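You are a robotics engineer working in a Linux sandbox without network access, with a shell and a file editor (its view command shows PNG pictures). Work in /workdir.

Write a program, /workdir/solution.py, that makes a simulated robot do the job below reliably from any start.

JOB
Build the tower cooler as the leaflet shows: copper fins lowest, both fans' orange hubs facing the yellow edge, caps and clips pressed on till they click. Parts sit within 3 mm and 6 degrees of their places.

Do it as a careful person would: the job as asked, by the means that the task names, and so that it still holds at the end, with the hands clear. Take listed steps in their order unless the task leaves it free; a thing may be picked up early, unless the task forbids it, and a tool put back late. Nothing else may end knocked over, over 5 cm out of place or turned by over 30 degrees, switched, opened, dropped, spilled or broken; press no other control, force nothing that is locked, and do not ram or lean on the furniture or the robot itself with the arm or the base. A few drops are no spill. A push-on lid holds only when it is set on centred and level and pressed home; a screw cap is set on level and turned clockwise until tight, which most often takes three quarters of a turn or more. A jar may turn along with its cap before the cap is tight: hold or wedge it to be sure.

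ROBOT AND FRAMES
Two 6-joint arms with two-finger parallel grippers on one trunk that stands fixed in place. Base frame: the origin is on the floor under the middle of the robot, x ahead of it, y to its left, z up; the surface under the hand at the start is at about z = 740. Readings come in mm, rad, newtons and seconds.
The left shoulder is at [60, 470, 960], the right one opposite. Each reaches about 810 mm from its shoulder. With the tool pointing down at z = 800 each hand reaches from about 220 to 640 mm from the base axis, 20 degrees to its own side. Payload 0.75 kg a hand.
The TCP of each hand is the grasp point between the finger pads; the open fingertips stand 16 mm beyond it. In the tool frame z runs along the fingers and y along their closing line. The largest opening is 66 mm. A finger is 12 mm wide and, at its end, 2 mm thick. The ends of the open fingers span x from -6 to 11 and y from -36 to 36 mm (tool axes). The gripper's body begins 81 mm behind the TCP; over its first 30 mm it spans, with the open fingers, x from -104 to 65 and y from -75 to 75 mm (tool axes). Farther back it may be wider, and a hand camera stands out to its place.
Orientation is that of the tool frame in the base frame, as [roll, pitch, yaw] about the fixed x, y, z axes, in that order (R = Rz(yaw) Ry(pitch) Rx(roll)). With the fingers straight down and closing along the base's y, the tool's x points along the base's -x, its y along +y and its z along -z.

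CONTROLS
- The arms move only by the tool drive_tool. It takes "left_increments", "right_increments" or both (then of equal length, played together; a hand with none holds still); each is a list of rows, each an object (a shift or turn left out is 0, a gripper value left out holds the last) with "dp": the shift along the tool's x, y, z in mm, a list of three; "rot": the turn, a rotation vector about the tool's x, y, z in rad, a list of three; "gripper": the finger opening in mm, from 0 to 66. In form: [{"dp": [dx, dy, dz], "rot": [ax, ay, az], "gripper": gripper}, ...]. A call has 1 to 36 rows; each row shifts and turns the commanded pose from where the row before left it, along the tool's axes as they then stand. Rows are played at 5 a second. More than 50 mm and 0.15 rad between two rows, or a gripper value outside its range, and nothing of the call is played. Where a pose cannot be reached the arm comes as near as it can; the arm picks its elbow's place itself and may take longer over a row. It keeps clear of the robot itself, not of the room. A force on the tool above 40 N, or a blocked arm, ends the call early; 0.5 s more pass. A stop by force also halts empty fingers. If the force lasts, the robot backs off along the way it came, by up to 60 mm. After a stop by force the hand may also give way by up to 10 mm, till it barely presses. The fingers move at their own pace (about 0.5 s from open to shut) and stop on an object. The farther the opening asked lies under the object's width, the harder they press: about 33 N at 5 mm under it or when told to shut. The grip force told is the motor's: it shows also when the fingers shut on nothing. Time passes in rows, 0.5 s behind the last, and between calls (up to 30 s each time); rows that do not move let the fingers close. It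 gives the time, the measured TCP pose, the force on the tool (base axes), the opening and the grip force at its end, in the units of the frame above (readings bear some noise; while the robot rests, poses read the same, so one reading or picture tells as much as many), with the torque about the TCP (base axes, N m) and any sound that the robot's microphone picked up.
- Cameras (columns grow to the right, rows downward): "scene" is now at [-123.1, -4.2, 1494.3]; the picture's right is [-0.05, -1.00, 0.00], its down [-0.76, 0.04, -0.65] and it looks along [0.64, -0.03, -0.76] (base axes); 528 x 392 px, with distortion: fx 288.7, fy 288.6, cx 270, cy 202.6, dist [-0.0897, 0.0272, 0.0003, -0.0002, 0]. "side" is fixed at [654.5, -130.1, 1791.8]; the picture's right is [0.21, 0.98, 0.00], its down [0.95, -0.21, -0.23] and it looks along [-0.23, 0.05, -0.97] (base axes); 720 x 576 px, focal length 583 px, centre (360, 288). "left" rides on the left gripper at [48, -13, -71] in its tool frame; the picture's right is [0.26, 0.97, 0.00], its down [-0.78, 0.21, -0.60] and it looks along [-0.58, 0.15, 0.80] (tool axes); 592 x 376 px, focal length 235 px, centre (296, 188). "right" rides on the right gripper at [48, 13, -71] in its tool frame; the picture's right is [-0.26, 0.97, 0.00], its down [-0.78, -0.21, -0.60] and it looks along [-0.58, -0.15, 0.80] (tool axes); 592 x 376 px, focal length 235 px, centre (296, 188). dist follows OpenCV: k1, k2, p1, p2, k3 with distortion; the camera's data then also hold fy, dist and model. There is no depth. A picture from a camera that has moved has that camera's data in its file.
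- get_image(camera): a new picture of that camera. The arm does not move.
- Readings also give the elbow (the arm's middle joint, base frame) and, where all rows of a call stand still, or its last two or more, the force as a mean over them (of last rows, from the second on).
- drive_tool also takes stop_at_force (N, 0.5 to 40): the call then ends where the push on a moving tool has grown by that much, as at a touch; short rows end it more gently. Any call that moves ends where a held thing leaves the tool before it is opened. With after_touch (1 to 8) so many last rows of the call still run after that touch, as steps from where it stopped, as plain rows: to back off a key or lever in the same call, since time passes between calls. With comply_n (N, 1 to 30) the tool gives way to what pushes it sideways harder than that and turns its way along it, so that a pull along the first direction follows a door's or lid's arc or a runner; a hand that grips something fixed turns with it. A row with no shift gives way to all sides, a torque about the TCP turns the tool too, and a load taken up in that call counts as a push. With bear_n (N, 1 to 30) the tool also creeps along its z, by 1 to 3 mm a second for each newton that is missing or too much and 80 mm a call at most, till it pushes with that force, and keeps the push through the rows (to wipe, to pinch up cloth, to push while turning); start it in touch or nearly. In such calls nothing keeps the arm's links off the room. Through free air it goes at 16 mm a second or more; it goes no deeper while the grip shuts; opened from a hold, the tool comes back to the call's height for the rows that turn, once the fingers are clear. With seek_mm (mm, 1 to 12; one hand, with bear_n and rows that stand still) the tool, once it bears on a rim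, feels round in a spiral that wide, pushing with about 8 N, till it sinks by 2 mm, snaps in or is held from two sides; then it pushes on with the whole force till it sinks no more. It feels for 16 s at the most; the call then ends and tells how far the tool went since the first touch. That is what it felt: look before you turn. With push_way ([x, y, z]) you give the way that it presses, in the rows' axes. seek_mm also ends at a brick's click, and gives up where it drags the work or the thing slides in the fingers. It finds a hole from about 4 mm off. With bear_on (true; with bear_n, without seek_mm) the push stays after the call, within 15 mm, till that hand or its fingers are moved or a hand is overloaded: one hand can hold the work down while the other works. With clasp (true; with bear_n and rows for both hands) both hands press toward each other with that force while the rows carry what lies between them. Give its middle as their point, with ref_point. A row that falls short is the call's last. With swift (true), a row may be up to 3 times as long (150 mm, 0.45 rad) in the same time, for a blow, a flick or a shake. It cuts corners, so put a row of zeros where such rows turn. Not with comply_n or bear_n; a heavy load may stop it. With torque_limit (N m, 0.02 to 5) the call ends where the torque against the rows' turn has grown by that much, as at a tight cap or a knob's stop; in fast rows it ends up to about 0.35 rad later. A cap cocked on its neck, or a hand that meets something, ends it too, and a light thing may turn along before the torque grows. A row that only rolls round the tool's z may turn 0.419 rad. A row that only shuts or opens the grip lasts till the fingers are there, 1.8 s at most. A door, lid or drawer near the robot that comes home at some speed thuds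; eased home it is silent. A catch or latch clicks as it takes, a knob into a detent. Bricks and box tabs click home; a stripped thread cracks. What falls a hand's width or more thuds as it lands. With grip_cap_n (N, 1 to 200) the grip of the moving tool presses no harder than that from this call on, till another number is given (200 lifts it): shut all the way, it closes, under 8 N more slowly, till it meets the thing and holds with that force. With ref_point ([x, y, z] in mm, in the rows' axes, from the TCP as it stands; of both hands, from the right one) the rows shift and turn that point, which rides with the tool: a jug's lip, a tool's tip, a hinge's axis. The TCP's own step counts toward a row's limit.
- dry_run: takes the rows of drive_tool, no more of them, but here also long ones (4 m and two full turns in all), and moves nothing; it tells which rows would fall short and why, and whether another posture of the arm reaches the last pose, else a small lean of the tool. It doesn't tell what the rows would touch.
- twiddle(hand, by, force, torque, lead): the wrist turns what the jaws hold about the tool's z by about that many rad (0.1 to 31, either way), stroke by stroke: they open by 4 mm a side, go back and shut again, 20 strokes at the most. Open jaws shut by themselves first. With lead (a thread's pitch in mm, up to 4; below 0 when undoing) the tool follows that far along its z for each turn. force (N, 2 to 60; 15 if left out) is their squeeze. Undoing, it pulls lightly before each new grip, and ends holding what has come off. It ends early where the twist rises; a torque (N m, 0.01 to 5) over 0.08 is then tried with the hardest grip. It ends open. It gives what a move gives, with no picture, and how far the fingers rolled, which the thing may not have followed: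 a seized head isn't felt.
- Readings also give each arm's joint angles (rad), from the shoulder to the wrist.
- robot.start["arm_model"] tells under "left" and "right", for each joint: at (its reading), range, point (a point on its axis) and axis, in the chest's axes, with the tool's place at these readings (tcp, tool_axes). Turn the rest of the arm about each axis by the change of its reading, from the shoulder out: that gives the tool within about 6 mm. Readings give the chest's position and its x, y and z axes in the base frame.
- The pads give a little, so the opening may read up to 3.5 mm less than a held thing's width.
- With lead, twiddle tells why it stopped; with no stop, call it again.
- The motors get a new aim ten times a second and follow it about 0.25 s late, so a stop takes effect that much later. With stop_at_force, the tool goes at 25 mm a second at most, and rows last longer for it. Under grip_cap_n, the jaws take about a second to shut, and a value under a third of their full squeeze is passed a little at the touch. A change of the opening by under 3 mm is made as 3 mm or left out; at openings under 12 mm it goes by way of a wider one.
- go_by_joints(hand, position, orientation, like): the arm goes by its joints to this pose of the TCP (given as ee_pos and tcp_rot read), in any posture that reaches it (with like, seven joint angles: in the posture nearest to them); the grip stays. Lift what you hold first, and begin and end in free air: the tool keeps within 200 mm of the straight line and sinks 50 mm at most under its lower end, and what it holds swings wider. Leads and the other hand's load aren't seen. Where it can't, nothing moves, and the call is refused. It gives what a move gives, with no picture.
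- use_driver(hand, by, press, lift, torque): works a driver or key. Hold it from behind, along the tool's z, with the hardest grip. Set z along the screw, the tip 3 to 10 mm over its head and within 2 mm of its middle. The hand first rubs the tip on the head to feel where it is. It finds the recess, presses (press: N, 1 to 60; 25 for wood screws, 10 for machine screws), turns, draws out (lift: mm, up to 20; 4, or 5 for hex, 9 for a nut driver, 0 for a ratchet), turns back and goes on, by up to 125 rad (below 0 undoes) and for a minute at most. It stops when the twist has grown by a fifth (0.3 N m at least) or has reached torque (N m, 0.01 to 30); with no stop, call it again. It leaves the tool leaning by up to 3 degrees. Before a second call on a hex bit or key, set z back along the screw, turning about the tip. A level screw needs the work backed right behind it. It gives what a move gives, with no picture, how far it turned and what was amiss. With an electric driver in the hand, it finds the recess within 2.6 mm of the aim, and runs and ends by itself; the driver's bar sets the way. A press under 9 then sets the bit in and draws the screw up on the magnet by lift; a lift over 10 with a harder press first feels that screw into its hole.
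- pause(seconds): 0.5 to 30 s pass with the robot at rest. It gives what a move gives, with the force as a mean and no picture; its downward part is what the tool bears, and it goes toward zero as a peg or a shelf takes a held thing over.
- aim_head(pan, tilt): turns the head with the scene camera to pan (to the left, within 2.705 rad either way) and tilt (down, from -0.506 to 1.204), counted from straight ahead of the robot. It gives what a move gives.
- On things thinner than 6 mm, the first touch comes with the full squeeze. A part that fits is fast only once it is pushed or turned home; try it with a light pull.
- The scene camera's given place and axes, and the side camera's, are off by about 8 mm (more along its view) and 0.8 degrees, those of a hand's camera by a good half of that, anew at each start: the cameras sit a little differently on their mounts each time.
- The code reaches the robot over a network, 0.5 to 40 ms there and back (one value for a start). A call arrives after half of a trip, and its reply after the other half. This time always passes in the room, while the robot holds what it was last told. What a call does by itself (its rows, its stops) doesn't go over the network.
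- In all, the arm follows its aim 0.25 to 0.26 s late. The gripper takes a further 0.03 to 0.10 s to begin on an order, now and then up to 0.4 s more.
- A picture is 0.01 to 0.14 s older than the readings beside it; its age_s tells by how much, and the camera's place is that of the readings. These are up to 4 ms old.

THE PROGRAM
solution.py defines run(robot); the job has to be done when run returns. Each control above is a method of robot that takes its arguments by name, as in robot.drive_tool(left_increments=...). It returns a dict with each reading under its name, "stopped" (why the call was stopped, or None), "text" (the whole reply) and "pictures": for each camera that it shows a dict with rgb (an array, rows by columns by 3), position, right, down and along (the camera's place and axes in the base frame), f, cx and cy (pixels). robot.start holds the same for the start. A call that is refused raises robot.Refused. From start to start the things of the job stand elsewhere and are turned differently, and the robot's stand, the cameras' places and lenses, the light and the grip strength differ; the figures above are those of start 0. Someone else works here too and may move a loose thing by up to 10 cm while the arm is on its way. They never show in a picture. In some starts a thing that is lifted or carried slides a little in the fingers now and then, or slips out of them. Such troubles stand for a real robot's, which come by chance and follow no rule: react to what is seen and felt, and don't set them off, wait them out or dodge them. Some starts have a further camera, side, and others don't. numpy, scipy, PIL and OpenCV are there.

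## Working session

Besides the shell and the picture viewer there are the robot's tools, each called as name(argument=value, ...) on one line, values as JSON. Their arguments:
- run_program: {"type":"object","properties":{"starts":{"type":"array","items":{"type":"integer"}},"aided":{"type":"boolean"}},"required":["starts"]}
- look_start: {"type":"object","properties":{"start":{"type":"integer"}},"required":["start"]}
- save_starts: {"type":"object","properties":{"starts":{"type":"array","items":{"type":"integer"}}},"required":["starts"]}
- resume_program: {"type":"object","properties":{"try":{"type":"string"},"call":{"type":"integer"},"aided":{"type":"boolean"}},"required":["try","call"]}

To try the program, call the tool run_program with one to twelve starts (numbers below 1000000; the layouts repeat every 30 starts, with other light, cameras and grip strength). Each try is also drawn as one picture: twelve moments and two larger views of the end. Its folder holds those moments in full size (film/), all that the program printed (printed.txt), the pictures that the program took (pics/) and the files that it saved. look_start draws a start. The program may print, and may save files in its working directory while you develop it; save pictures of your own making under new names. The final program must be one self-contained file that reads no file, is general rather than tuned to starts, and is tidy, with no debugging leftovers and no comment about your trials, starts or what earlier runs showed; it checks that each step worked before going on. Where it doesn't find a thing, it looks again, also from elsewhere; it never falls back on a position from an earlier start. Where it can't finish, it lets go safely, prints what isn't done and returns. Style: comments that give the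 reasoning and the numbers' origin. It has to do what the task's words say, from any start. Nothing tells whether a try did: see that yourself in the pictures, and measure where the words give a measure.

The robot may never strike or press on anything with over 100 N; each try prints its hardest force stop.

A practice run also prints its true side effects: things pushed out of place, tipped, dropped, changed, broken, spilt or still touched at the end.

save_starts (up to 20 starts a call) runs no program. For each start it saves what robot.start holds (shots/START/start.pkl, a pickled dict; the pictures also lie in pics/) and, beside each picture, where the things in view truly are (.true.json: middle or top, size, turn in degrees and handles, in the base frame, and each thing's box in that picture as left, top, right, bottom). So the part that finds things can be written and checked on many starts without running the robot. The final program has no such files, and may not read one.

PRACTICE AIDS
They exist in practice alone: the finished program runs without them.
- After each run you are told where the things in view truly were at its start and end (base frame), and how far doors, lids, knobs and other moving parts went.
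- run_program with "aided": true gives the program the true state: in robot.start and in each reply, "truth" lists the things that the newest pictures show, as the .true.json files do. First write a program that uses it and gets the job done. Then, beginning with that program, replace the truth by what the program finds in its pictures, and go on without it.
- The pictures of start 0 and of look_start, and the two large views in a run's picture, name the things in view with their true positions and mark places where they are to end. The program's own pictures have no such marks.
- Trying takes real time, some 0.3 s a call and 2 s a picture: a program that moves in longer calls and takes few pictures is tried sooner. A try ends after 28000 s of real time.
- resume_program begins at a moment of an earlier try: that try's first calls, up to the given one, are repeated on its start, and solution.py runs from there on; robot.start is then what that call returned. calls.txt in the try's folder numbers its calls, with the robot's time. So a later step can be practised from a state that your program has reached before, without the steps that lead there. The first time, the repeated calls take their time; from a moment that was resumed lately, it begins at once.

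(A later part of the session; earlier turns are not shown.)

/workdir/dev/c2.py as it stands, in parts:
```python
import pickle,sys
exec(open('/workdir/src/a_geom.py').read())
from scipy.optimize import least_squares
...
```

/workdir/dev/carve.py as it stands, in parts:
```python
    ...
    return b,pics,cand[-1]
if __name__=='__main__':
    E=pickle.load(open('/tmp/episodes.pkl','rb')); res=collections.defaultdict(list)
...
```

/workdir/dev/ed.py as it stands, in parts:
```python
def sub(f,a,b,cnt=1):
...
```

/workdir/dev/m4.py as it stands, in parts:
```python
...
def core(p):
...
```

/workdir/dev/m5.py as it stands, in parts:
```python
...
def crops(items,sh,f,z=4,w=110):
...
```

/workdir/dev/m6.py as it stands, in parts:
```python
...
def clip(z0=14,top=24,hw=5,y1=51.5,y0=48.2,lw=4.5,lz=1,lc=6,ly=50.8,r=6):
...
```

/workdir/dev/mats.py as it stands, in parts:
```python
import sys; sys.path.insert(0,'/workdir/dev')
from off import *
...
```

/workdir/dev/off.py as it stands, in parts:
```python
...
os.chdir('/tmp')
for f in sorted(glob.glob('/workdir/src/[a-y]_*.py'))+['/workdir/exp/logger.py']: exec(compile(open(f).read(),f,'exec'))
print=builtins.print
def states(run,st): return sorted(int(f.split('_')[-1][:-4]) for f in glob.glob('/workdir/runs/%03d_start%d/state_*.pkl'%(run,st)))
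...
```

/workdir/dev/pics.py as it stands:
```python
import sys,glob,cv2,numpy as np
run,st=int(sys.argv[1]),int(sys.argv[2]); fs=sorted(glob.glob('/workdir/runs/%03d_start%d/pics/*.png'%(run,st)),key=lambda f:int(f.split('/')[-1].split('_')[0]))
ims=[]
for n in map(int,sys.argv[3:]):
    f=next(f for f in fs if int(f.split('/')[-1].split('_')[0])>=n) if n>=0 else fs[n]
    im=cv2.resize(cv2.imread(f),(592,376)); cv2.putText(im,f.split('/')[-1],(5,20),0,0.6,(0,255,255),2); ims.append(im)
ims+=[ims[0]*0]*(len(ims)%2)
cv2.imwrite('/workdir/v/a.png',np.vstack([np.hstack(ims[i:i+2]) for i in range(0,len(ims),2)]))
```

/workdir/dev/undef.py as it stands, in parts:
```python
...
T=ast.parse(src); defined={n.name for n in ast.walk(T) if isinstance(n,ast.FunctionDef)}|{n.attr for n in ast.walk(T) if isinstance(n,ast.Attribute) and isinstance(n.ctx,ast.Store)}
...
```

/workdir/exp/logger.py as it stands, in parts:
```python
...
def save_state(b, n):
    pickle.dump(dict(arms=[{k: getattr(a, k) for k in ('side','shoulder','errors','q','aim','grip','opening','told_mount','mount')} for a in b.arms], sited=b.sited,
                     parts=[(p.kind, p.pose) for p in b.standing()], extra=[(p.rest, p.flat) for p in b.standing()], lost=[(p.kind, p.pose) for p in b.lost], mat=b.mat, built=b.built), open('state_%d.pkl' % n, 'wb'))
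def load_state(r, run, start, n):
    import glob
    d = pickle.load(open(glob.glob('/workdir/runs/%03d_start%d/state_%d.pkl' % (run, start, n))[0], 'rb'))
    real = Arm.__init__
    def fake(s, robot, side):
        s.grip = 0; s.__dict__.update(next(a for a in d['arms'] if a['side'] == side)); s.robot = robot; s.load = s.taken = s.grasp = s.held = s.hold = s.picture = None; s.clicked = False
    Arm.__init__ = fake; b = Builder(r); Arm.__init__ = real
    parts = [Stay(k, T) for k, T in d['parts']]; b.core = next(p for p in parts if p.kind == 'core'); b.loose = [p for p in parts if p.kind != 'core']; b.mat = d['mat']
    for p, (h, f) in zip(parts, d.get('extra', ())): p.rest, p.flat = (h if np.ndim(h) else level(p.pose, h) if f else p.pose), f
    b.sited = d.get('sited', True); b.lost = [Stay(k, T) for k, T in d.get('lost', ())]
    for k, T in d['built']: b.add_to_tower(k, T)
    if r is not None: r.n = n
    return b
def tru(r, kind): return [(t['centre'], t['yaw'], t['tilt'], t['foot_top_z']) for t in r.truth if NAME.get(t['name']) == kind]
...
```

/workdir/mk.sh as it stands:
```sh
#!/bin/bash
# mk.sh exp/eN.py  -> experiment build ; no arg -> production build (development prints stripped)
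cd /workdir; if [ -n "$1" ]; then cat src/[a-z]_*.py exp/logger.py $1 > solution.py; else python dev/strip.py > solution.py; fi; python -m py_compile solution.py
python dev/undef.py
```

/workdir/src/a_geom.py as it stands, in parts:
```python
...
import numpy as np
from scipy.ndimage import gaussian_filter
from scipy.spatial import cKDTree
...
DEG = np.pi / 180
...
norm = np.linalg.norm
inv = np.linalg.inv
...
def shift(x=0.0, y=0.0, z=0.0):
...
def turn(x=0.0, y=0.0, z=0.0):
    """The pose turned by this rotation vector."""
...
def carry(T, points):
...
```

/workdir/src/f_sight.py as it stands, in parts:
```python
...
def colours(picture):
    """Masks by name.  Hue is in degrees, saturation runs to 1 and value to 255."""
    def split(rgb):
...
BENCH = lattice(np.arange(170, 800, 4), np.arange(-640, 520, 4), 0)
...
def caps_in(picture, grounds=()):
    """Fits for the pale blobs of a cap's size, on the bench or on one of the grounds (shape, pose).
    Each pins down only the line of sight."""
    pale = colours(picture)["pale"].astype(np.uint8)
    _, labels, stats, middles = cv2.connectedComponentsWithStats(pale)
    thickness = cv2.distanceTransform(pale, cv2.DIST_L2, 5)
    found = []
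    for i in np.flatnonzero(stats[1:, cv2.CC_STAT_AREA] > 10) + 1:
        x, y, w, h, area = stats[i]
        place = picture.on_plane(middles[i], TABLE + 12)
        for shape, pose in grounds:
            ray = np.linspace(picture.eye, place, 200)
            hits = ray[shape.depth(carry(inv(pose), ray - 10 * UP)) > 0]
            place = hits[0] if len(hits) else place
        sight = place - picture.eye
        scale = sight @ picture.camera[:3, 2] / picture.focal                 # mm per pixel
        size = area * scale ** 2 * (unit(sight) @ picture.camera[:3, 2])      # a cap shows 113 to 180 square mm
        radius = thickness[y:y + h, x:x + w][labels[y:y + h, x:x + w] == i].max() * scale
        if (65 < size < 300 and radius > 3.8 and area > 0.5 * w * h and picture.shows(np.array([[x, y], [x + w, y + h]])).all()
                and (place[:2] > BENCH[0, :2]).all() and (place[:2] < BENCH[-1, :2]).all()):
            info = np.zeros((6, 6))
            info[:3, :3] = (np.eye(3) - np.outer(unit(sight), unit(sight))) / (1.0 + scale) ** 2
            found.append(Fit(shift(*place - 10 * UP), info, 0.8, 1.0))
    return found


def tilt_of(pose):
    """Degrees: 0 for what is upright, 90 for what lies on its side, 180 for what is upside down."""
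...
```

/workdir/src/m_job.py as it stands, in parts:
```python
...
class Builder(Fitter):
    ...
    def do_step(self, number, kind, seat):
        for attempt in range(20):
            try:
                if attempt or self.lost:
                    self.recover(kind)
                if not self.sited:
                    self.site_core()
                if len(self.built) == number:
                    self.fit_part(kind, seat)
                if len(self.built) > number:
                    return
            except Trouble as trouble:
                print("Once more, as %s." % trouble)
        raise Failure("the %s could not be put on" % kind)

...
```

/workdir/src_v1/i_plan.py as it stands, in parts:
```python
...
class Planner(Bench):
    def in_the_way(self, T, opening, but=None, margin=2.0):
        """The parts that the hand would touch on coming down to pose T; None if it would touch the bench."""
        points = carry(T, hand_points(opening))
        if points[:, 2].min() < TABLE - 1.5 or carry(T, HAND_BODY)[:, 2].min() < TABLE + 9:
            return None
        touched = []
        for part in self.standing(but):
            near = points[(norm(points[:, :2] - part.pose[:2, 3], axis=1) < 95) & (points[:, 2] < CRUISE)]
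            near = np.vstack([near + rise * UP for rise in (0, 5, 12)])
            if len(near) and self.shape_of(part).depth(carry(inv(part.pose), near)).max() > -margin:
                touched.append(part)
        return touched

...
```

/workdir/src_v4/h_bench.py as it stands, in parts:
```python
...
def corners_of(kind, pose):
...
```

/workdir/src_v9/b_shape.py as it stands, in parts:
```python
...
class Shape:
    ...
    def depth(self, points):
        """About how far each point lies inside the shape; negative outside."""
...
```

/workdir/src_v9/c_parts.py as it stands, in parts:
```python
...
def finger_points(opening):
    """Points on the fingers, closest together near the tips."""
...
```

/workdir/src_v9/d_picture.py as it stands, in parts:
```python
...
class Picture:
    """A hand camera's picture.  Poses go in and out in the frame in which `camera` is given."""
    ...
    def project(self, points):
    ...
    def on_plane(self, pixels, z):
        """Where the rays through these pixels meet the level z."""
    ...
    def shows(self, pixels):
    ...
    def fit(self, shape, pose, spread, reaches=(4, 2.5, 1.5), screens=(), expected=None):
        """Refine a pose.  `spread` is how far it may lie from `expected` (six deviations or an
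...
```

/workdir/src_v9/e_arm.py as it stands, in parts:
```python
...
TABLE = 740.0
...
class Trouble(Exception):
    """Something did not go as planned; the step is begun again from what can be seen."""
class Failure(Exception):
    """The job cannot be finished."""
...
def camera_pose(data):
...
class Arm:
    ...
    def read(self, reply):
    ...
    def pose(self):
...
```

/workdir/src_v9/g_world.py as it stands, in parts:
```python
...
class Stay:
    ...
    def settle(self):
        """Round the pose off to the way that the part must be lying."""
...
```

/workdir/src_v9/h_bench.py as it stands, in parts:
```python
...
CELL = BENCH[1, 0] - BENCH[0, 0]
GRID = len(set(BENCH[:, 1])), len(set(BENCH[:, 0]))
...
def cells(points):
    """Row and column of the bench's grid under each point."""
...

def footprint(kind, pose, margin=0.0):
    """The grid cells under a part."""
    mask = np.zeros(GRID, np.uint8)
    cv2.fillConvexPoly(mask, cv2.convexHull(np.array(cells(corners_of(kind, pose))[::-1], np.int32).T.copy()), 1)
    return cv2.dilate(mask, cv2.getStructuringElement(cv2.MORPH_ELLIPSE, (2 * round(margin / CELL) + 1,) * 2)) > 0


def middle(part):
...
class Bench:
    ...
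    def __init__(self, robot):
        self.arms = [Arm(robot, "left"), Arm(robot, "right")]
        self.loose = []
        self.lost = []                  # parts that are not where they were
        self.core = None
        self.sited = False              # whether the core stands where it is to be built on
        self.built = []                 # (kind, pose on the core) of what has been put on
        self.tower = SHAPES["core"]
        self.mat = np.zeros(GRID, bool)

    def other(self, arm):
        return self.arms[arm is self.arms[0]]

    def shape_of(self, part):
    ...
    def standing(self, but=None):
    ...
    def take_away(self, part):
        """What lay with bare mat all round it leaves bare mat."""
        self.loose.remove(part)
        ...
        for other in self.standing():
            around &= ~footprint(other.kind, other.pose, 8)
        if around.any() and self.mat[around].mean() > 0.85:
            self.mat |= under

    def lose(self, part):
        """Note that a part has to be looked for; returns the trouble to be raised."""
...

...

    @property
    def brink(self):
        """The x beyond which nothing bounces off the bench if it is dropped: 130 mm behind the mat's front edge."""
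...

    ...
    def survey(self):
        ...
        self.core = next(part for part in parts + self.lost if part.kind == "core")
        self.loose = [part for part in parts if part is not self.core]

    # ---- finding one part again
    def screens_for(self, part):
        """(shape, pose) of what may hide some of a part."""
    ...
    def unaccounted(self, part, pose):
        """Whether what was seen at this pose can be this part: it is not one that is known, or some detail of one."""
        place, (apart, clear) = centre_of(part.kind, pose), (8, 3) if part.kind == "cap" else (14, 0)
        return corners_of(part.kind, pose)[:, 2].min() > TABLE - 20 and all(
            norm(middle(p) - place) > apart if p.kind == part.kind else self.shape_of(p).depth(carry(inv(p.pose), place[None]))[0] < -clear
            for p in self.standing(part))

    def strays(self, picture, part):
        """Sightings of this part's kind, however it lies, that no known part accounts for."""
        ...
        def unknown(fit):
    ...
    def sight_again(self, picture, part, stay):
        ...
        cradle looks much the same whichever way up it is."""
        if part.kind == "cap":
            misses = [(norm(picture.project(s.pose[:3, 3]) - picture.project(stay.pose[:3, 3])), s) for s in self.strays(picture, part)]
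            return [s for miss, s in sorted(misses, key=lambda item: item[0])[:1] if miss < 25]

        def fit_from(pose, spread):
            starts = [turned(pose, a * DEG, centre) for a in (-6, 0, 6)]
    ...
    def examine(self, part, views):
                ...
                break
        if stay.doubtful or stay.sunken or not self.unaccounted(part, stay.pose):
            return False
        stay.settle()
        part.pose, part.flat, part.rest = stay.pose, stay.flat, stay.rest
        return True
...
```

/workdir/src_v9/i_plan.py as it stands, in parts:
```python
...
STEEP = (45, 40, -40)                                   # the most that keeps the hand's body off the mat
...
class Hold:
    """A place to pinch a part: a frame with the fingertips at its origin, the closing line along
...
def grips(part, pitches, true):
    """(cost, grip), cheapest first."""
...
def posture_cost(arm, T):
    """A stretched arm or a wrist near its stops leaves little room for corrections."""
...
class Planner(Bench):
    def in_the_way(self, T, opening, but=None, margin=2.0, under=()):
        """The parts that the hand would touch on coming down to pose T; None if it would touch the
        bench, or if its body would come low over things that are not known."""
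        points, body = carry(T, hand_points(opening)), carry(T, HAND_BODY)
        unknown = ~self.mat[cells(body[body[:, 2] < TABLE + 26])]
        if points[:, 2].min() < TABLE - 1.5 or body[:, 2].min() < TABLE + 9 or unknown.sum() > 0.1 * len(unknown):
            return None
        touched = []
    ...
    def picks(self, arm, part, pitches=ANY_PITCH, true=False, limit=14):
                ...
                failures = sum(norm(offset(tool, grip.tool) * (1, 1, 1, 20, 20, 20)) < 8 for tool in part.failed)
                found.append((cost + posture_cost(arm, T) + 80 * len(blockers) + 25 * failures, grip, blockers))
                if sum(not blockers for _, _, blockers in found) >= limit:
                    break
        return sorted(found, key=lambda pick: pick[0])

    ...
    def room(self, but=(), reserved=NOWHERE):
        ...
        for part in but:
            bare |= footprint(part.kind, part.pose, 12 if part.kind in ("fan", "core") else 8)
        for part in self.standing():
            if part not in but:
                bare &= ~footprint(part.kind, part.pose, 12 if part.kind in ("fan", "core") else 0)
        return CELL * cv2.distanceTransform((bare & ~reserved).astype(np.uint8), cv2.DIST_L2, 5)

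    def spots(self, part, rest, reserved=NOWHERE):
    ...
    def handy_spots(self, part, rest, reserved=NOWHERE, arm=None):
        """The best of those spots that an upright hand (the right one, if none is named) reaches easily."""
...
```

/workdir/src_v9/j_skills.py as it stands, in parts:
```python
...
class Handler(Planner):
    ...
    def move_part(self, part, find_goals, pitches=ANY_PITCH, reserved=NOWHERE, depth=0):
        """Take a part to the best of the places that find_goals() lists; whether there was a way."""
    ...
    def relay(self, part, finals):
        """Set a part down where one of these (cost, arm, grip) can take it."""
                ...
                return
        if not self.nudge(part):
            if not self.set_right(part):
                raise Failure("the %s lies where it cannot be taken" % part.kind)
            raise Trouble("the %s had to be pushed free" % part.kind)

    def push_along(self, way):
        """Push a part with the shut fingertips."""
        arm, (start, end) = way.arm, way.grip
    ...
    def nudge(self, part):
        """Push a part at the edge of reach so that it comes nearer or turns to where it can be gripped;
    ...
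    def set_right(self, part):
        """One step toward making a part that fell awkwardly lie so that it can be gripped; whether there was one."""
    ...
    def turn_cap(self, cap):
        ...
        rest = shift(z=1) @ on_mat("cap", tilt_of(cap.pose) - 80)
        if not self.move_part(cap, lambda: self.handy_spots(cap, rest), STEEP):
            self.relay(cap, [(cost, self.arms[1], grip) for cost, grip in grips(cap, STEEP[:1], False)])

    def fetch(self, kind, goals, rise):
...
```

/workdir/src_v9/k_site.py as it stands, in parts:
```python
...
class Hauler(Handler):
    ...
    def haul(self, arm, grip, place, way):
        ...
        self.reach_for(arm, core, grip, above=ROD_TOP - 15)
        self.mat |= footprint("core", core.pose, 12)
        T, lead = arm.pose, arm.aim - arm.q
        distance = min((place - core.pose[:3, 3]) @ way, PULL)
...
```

View /workdir/v/a.png

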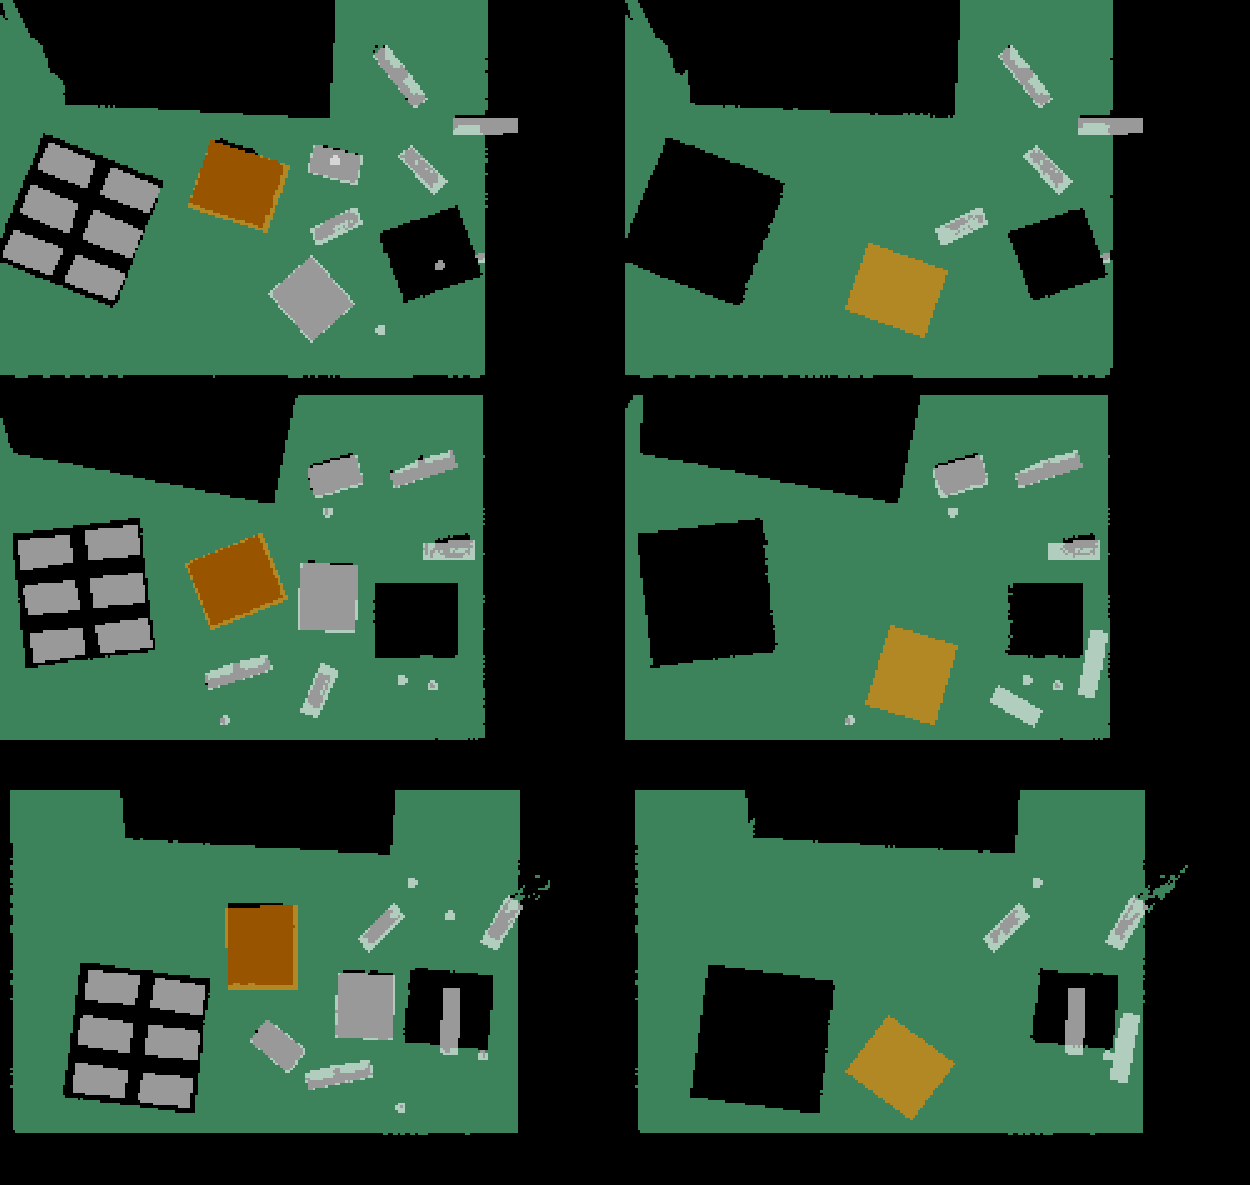

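```bash
cd /workdir; python dev/pics.py 57 147 540 552 557 561 595 603 609 615 621 624;  ls runs/057_start147/pics/*.png | tail -50 | head -20| xargs -n1 basename | tr '\n' ' '
```

```text
520_right.png 522_right.png 524_right.png 526_right.png 528_right.png 530_right.png 532_right.png 534_right.png 536_right.png 539_right.png 541_right.png 543_right.png 545_right.png 547_right.png 549_right.png 551_right.png 553_right.png 555_right.png 557_right.png 559_right.png 
```

View /workdir/v/a.png

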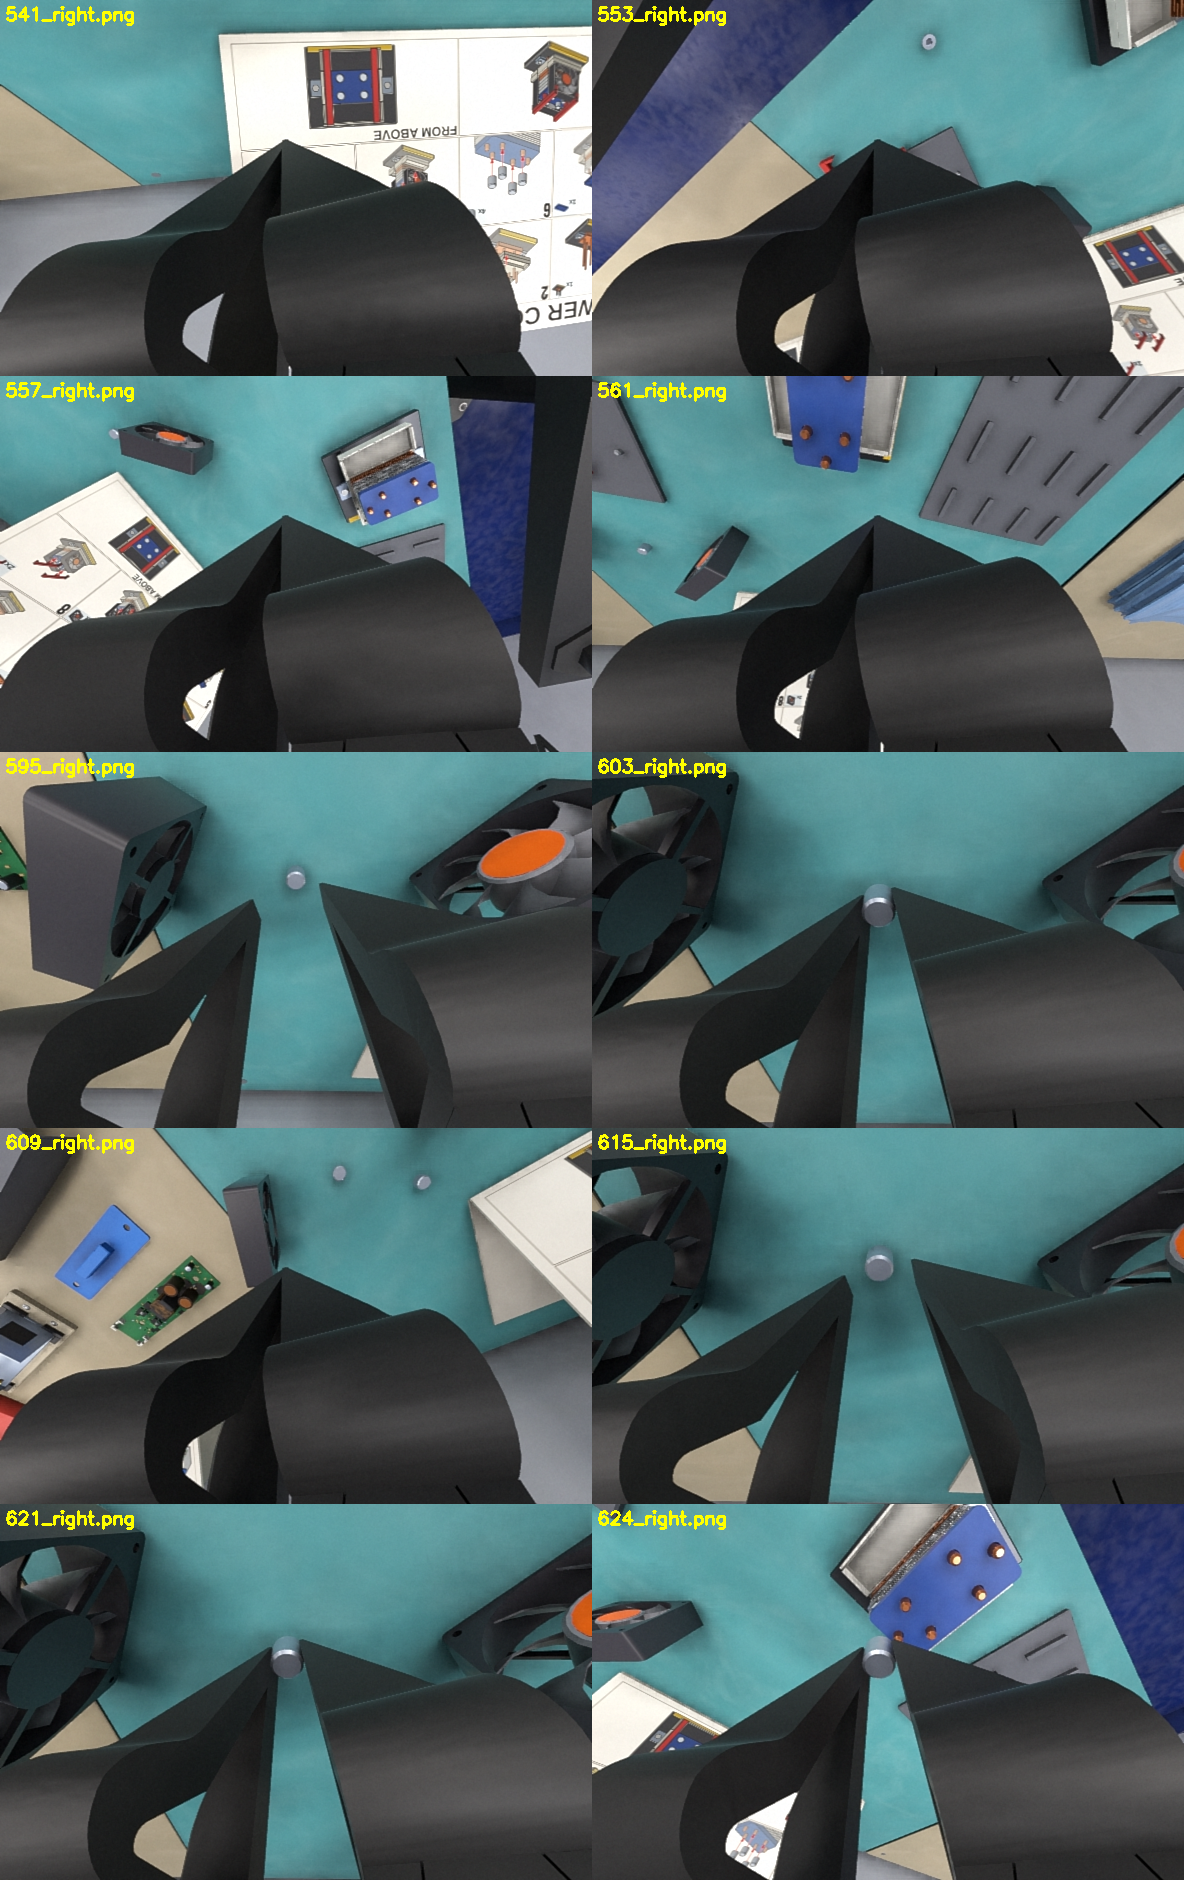

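```bash
cd /workdir; python dev/pics.py 57 147 567 569 585 587 589 592 505 510;  ls runs/057_start147/pics/*.png | tail -72 | head -23| xargs -n1 basename | tr '\n' ' '
```

```text
420_left.png 422_left.png 424_left.png 430_left.png 433_left.png 441_left.png 453_left.png 455_left.png 457_left.png 464_left.png 466_left.png 475_left.png 478_right.png 481_right.png 487_right.png 489_right.png 501_right.png 503_right.png 505_right.png 512_right.png 516_right.png 518_right.png 520_right.png 
```

View /workdir/v/a.png

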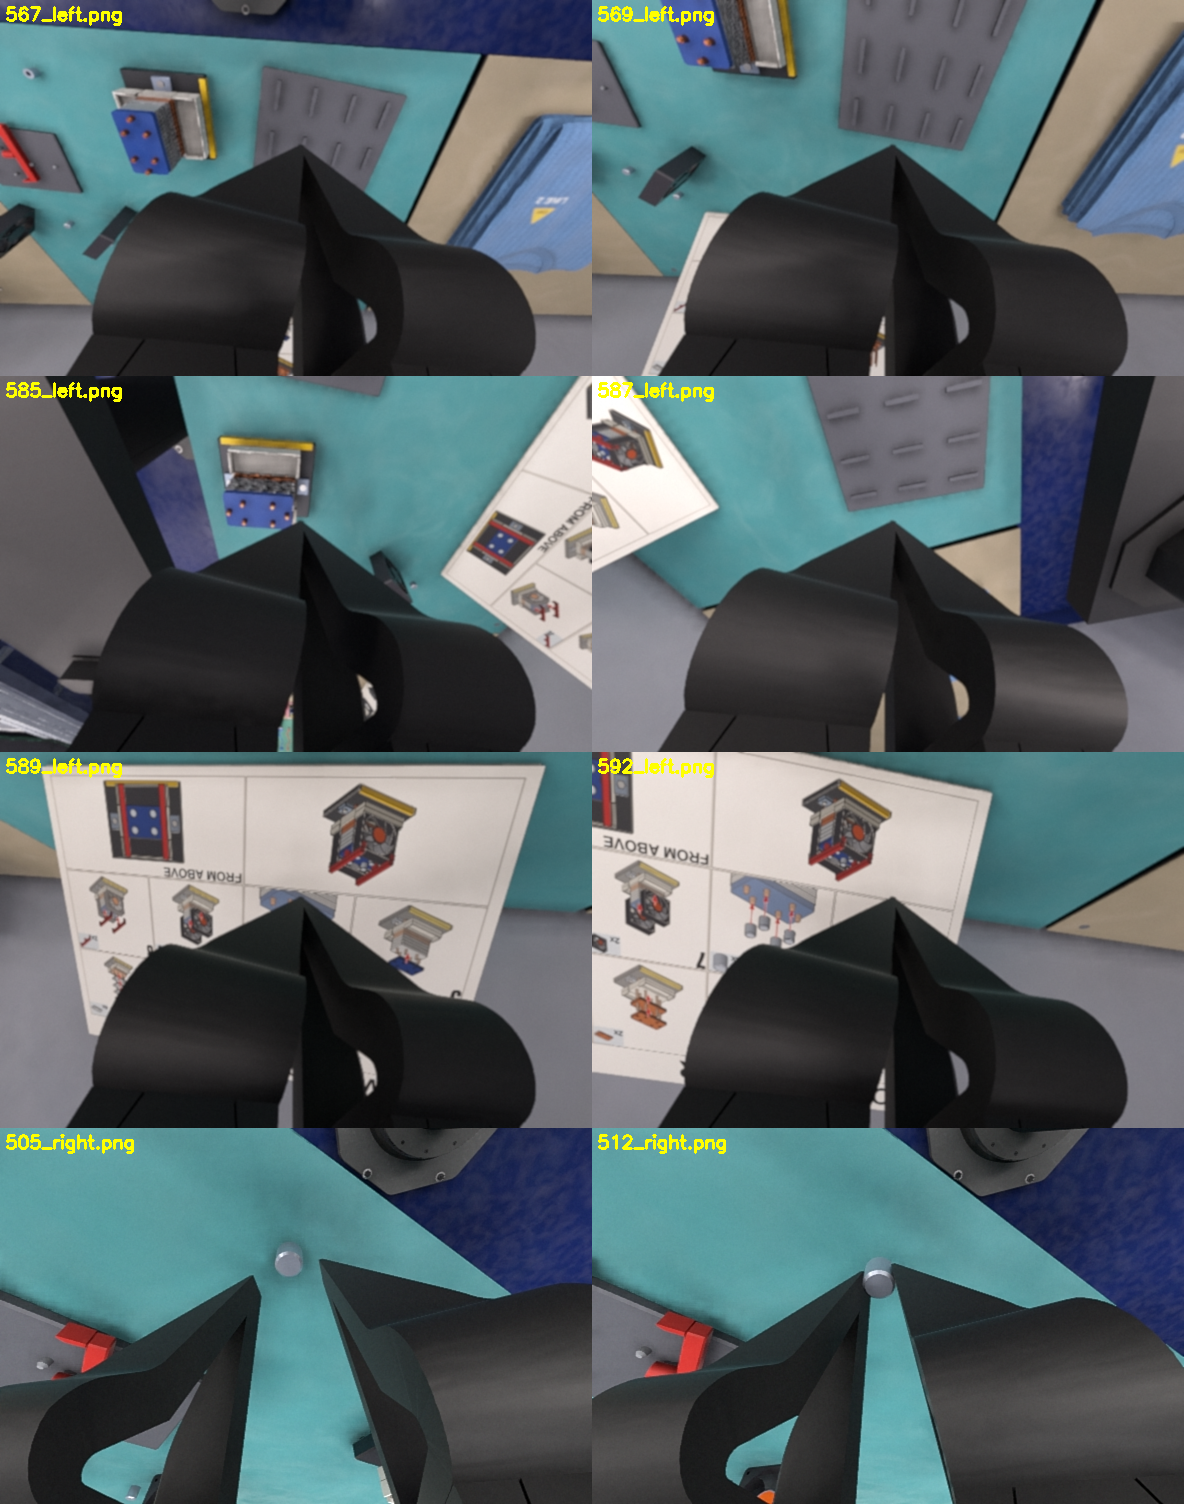

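```bash
cd /workdir; cat runs/057_start147/pics/553_right.json | head -c 600; echo; cat > dev/capdet.py <<'EOF'
import sys,json; sys.path.insert(0,'/workdir/dev')
from off import *
def load(f):
    d=json.load(open(f[:-4]+'.json')); d['rgb']=cv2.imread(f)[:,:,::-1].copy()
    p=Picture(d,camera_pose(d)); return p
if __name__=='__main__':
    fs=sorted(glob.glob('/workdir/runs/057_start147/pics/*.png')); crops=[]
    for f in fs:
        n=int(f.split('/')[-1][:3])
        if 515<n<593:
            p=load(f); found=[fit.pose[:2,3].round() for fit in caps_in(p)]
            u=p.project(np.array([292,-200,748.])); vis=bool(p.shows(u))
            print(n,vis,any(norm(x-(292,-200))<35 for x in found),len(found),[tuple(map(int,x)) for x in found][:6])
            if vis:
                x,y=np.clip(u,40,p.size-40).astype(int); c=p.rgb[y-40:y+40,x-40:x+40,::-1]; m=colours(p)['pale'][y-40:y+40,x-40:x+40]
                c=cv2.resize(np.vstack([c,np.dstack([m*255]*3).astype(np.uint8)]),None,fx=2,fy=2,interpolation=cv2.INTER_NEAREST); cv2.putText(c,str(n),(2,14),0,0.5,(0,255,255),1); crops.append(c)
    crops+=[crops[0]*0]*(-len(crops)%8)
    cv2.imwrite('/workdir/v/a.png',np.vstack([np.hstack(crops[i:i+8]) for i in range(0,len(crops),8)]))
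EOF
python dev/capdet.py | cut -c1-150
```

```text
{"position": [260.4, -199.5, 1007.5], "right": [0.5952, 0.8035, 0.006], "down": [0.6252, -0.4678, 0.6247], "along": [0.5049, -0.3681, -0.7808], "f": 234.9, "cx": 296.0, "cy": 188.0, "age_s": 0.032}
516 True False 2 [(384, -341), (618, -290)]
518 True False 3 [(384, -341), (617, -290), (673, -225)]
520 True False 0 []
522 True False 1 [(383, -340)]
524 False False 3 [(378, -338), (608, -294), (752, -624)]
526 False False 3 [(417, -7), (603, -290), (658, -227)]
528 True False 1 [(376, -337)]
530 False False 1 [(609, -297)]
532 False False 3 [(601, -287), (656, -223), (768, -37)]
534 False False 2 [(782, 179), (773, -78)]
536 False False 1 [(788, 169)]
539 False False 3 [(599, -288), (653, -225), (745, -85)]
541 False False 2 [(758, -24), (778, 177)]
543 False False 1 [(789, -81)]
545 False False 2 [(601, -289), (654, -227)]
547 False False 1 [(377, -342)]
549 True False 2 [(381, -343), (773, 139)]
551 True True 4 [(382, -343), (608, -291), (313, -193), (662, -228)]
553 True False 0 []
555 True False 1 [(382, -340)]
557 False False 2 [(662, -230), (420, -8)]
559 True False 1 [(376, -336)]
561 False False 1 [(609, -297)]
563 False False 1 [(380, -336)]
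567 False False 1 [(596, -261)]
569 False False 3 [(422, 1), (592, -244), (646, -190)]
571 False False 1 [(648, -184)]
573 False False 5 [(599, -256), (654, -200), (768, -120), (777, -54), (775, 128)]
576 False False 0 []
578 False False 0 []
580 False False 0 []
582 False False 1 [(766, -36)]
585 True False 2 [(423, 2), (410, -45)]
587 False False 1 [(789, 116)]
589 False False 4 [(751, 108), (742, -144), (753, -76), (791, 109)]
592 False False 3 [(745, -79), (779, 96), (797, 129)]
```

View /workdir/v/a.png

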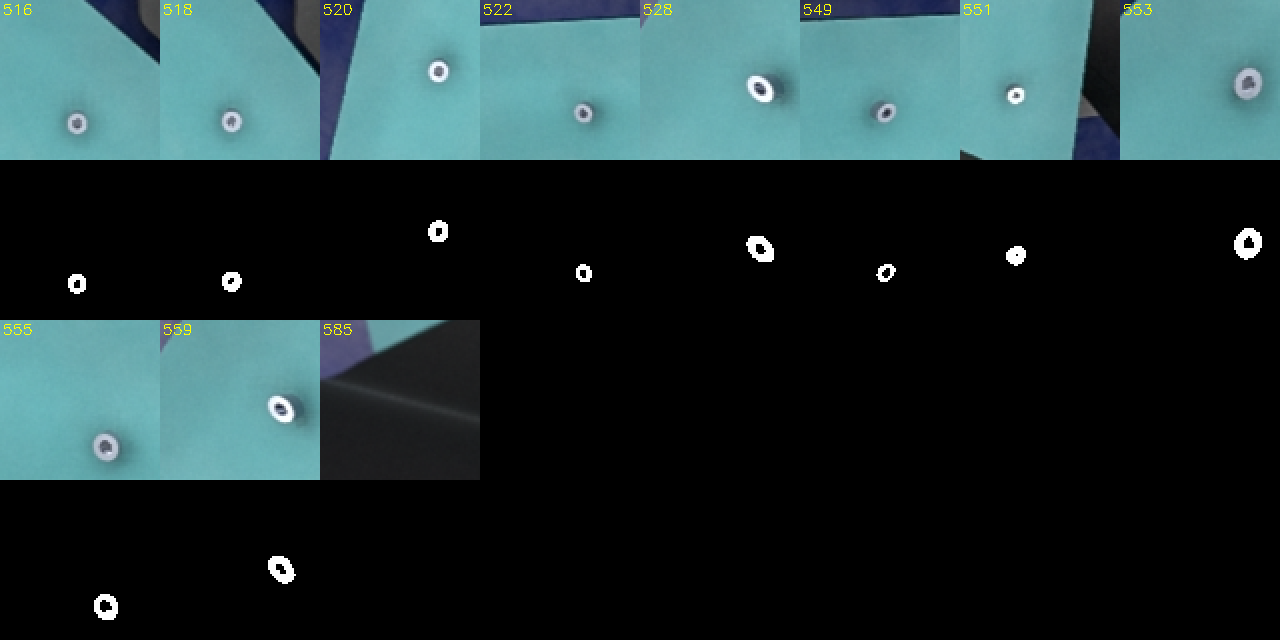

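```bash
cd /workdir; python - <<'EOF'
exec(open('/workdir/dev/ed.py').read())
sub('a_geom.py','from scipy.ndimage import gaussian_filter','from scipy.ndimage import binary_fill_holes, gaussian_filter, map_coordinates')
sub('f_sight.py','''    pale = colours(picture)["pale"].astype(np.uint8)
    _, labels, stats, middles = cv2.connectedComponentsWithStats(pale)
    thickness = cv2.distanceTransform(pale, cv2.DIST_L2, 5)
    found = []
    for i in np.flatnonzero(stats[1:, cv2.CC_STAT_AREA] > 10) + 1:
        x, y, w, h, area = stats[i]
        place = picture.on_plane(middles[i], TABLE + 12)
''','''    _, labels, stats, middles = cv2.connectedComponentsWithStats(colours(picture)["pale"].astype(np.uint8))
    found = []
    for i in np.flatnonzero(stats[1:, cv2.CC_STAT_AREA] > 10) + 1:
        x, y, w, h, _ = stats[i]
        blob = binary_fill_holes(np.pad(labels[y:y + h, x:x + w] == i, 1))      # upside down, a cap shows its dark hole
        area, place = blob.sum(), picture.on_plane(middles[i], TABLE + 12)
''')
sub('f_sight.py','''        radius = thickness[y:y + h, x:x + w][labels[y:y + h, x:x + w] == i].max() * scale
''','''        radius = cv2.distanceTransform(blob.astype(np.uint8), cv2.DIST_L2, 5).max() * scale
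''')
# ---- props
sub('h_bench.py','''def footprint(kind, pose, margin=0.0):
    """The grid cells under a part."""
    mask = np.zeros(GRID, np.uint8)
    cv2.fillConvexPoly(mask, cv2.convexHull(np.array(cells(corners_of(kind, pose))[::-1], np.int32).T.copy()), 1)
    return cv2.dilate(mask, cv2.getStructuringElement(cv2.MORPH_ELLIPSE, (2 * round(margin / CELL) + 1,) * 2)) > 0
''','''def hull(rows, columns):
    """The grid cells between these."""
    return cv2.fillConvexPoly(np.zeros(GRID, np.uint8), cv2.convexHull(np.c_[columns, rows].astype(np.int32)), 1) > 0


def grown(mask, margin):
    """The grid cells within this distance of these; a negative margin shrinks them."""
    disc = cv2.getStructuringElement(cv2.MORPH_ELLIPSE, (2 * round(abs(margin) / CELL) + 1,) * 2)
    return (cv2.dilate if margin > 0 else cv2.erode)(mask.astype(np.uint8), disc) > 0


def depth_in(mask):
    """For each grid cell, the distance to the nearest one that is not among these."""
    return CELL * cv2.distanceTransform(mask.astype(np.uint8), cv2.DIST_L2, 5)


def footprint(kind, pose, margin=0.0):
    """The grid cells under a part."""
    return grown(hull(*cells(corners_of(kind, pose))), margin)
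''')
sub('h_bench.py','''        self.mat = np.zeros(GRID, bool)

''','''        self.mat = np.zeros(GRID, bool)
        self.leeway = np.ones(GRID)     # the distance to the props that stand on the mat; negative under them
        self.dead_ends = []             # the places at which something seemed to lie that could not be taken

''')
sub('h_bench.py','''        if around.any() and self.mat[around].mean() > 0.85:
            self.mat |= under
''','''        if around.any() and self.mat[around].mean() > 0.85:
            self.mat |= under & (self.leeway > 0)
''')
sub('h_bench.py','''    @property
    def brink(self):''','''    def note_props(self):
        """Whatever covers a wide patch of the mat and is no part is a prop: the packs' tray, a plate with pegs, the leaflet."""
        covered = hull(*np.nonzero(grown(grown(self.mat, -8), 8))) & ~self.mat
        for part in self.standing():
            if part.kind in ("core", "cradle", "cover", "fan"):
                covered &= ~footprint(part.kind, part.pose, 4)
        props = covered & grown(grown(covered, -16), 24)
        self.leeway = gaussian_filter(np.where(props, CELL / 2 - depth_in(props), np.minimum(depth_in(~props), 99) - CELL / 2), 0.7)

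    def leeway_of(self, points):
        """How far these points keep from the props.  The flat ones are 8 mm high, and a grip may be 2 mm too high."""
        low = points[points[:, 2] < TABLE + 6]
        return map_coordinates(self.leeway, (low - BENCH[0]).T[1::-1] / CELL, order=1, mode="nearest").min(initial=99)

    @property
    def brink(self):''')
sub('h_bench.py','''        self.loose = [part for part in parts if part is not self.core]

''','''        self.loose = [part for part in parts if part is not self.core]
        self.note_props()

''')
sub('h_bench.py','''        return corners_of(part.kind, pose)[:, 2].min() > TABLE - 20 and all(
''','''        if sum(norm(place - other) < 12 for other in self.dead_ends) > 1:
            return False
        return corners_of(part.kind, pose)[:, 2].min() > TABLE - 20 and all(
''')
sub('h_bench.py','''    def strays(self, picture, part):''','''    def borne(self, stay):
        """Whether the bench, a prop or a part is under what was seen.  If not, it may be a drawing in the leaflet."""
        corners = corners_of(stay.kind, stay.pose)
        return corners[:, 2].min() < TABLE + 20 or any(
            self.shape_of(p).depth(carry(inv(p.pose), corners)).max() > -15 for p in self.standing())

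    def strays(self, picture, part):''')
sub('h_bench.py','''        if stay.doubtful or stay.sunken or not self.unaccounted(part, stay.pose):
            return False
        stay.settle()
''','''        if stay.doubtful or stay.sunken or not self.borne(stay) or not self.unaccounted(part, stay.pose):
            return False
        stay.settle()
        if part.kind == "cap" and norm(middle(stay) - middle(part)) < 12:       # these views do not tell how it lies
            stay.pose = shift(*middle(stay) - middle(part)) @ part.pose
''')
sub('k_site.py','''        self.mat |= footprint("core", core.pose, 12)
''','''        self.mat |= footprint("core", core.pose, 12) & (self.leeway > 0)
''')
sub('i_plan.py','''        return CELL * cv2.distanceTransform((bare & ~reserved).astype(np.uint8), cv2.DIST_L2, 5)
''','''        return depth_in(bare & ~reserved)
''')
sub('i_plan.py','''            bare |= footprint(part.kind, part.pose, 12 if part.kind in ("fan", "core") else 8)
''','''            bare |= footprint(part.kind, part.pose, 12 if part.kind in ("fan", "core") else 8) & (self.leeway > 0)
''')
sub('i_plan.py','''        """The parts that the hand would touch on coming down to pose T; None if it would touch the
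        bench, or if its body would come low over things that are not known."""
''','''        """The parts that the hand would touch on coming down to pose T; None if it would touch the bench
        or (beyond doubt, on a grid this coarse) a prop, or if its body would come low over things that are not known."""
''')
sub('i_plan.py','''        if points[:, 2].min() < TABLE - 1.5 or body[:, 2].min() < TABLE + 9 or unknown.sum() > 0.1 * len(unknown):
''','''        if (points[:, 2].min() < TABLE - 1.5 or self.leeway_of(points) < margin - 5
                or body[:, 2].min() < TABLE + 9 or unknown.sum() > 0.1 * len(unknown)):
''')
sub('i_plan.py','''                found.append((cost + posture_cost(arm, T) + 80 * len(blockers) + 25 * failures, grip, blockers))
                if sum(not blockers for _, _, blockers in found) >= limit:
                    break
''','''                crowding = max(6 - self.leeway_of(carry(T, finger_points(grip.opening))), 0)
                found.append((cost + posture_cost(arm, T) + 80 * len(blockers) + 25 * failures + 8 * crowding, grip, blockers))
                limit -= not (blockers or crowding)
                if not limit:
                    break
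''')
sub('i_plan.py','''    if part.kind == "cap":
        return [{0: Hold(shift(z=4), 12, 0, range(-90, 90, 15), True, circular=True),
                 90: Hold(shift(4.8, 0, 6) @ lying, 12, beyond=1.5),
                 180: Hold(shift(z=8.3) @ turn(y=np.pi), 12, 0, range(0, 360, 20), circular=True)}[tilt_of(part.pose)]]
''','''    if part.kind == "cap":      # one on its side may lie against something, so it can be taken off its middle or by its ends
        return {0: [Hold(shift(z=4), 12, 0, range(-90, 90, 15), True, circular=True)],
                90: [Hold(shift(4.8, 0, 6) @ lying, 12, beyond=1.5)]
                + [Hold(shift(4.8, 0, z) @ lying, 12, 12, spare=8) for z in (2.5, 9.5)]
                + [Hold(shift(4.8, y, 6) @ lying @ turn(z=90 * DEG), 12.3, 20, spare=8) for y in (-3, 3)],
                180: [Hold(shift(z=8.3) @ turn(y=np.pi), 12, 0, range(0, 360, 20), circular=True)]}[tilt_of(part.pose)]
''')
sub('j_skills.py','''        if not self.nudge(part):
            if not self.set_right(part):
                raise Failure("the %s lies where it cannot be taken" % part.kind)
            raise Trouble("the %s had to be pushed free" % part.kind)
''','''        if not self.nudge(part):
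            if self.set_right(part):
                raise Trouble("the %s had to be pushed free" % part.kind)
            self.dead_ends.append(middle(part))
            self.lose(part)
            raise Trouble("the %s seems to lie where it cannot be taken" % part.kind)
''')
sub('j_skills.py','''        if not self.move_part(cap, lambda: self.handy_spots(cap, rest), STEEP):
            self.relay(cap, [(cost, self.arms[1], grip) for cost, grip in grips(cap, STEEP[:1], False)])
''','''        hemmed_in = -4 < self.leeway[cells(middle(cap))] < 16       # too near a prop for leaning fingers
        if hemmed_in or not self.move_part(cap, lambda: self.handy_spots(cap, rest), STEEP):
            self.relay(cap, [(cost, self.arms[1], grip) for cost, grip in grips(cap, STEEP[:1], False) if not grip.hold.cost])
''')
sub('m_job.py','for attempt in range(20):','for attempt in range(30):')
EOF
sed -i 's/sited=b.sited,$/sited=b.sited, leeway=b.leeway,/' exp/logger.py
python - <<'EOF'
s=open('/workdir/exp/logger.py').read()
s=s.replace("    if r is not None: r.n = n\n","    if 'leeway' in d: b.leeway = d['leeway']\n    else:\n        first = min(int(f.split('_')[-1][:-4]) for f in glob.glob('/workdir/runs/%03d_start%d/state_*.pkl' % (run, start)))\n        if n == first: b.note_props()\n        else: b.leeway = load_state(None, run, start, first).leeway\n    if r is not None: r.n = n\n")
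open('/workdir/exp/logger.py','w').write(s)
EOF
./mk.sh; python dev/capdet.py | cut -c1-150 | grep True
```

```text
516 True True 3 [(384, -341), (313, -189), (618, -290)]
518 True True 4 [(384, -341), (313, -189), (617, -290), (673, -225)]
520 True True 1 [(313, -185)]
522 True True 2 [(313, -187), (383, -340)]
528 True True 2 [(307, -184), (376, -337)]
549 True True 3 [(310, -193), (381, -343), (773, 139)]
551 True True 6 [(382, -343), (231, -301), (608, -291), (198, -239), (313, -193), (662, -228)]
553 True True 1 [(308, -186)]
555 True True 2 [(309, -187), (382, -340)]
559 True True 2 [(307, -184), (376, -336)]
585 True False 2 [(423, 2), (410, -45)]
```

```bash
cd /workdir; cat > dev/leeway.py <<'EOF'
import sys; sys.path.insert(0,'/workdir/dev')
from off import *
ims=[]
for a in sys.argv[1:]:
    run,st=map(int,a.split(':')); b=load_state(None,run,st,states(run,st)[0])
    im=np.dstack([b.mat*90,b.mat*130,b.mat*60]).astype(np.uint8)
    im[b.leeway<0]=(0,0,200)
    for p in b.standing():
        f=footprint(p.kind,p.pose); im[f]=(im[f]*0.5+np.array((255,255,255) if p.kind!='core' else (0,140,255))*0.5)
    im=im.transpose(1,0,2)[::-1,::-1][:, 10:280]
    im=cv2.resize(im,None,fx=1.6,fy=1.6,interpolation=cv2.INTER_NEAREST); cv2.putText(im,a,(2,14),0,0.5,(0,255,255),1); ims.append(im)
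ims+=[ims[0]*0]*(-len(ims)%3)
cv2.imwrite('/workdir/v/a.png',np.vstack([np.hstack(ims[i:i+3]) for i in range(0,len(ims),3)]))
EOF
python dev/leeway.py 58:178 58:147 58:152 58:156 58:150 58:159 58:162 53:50 53:51 53:53 53:54 53:55
```

```text
(no output)
```

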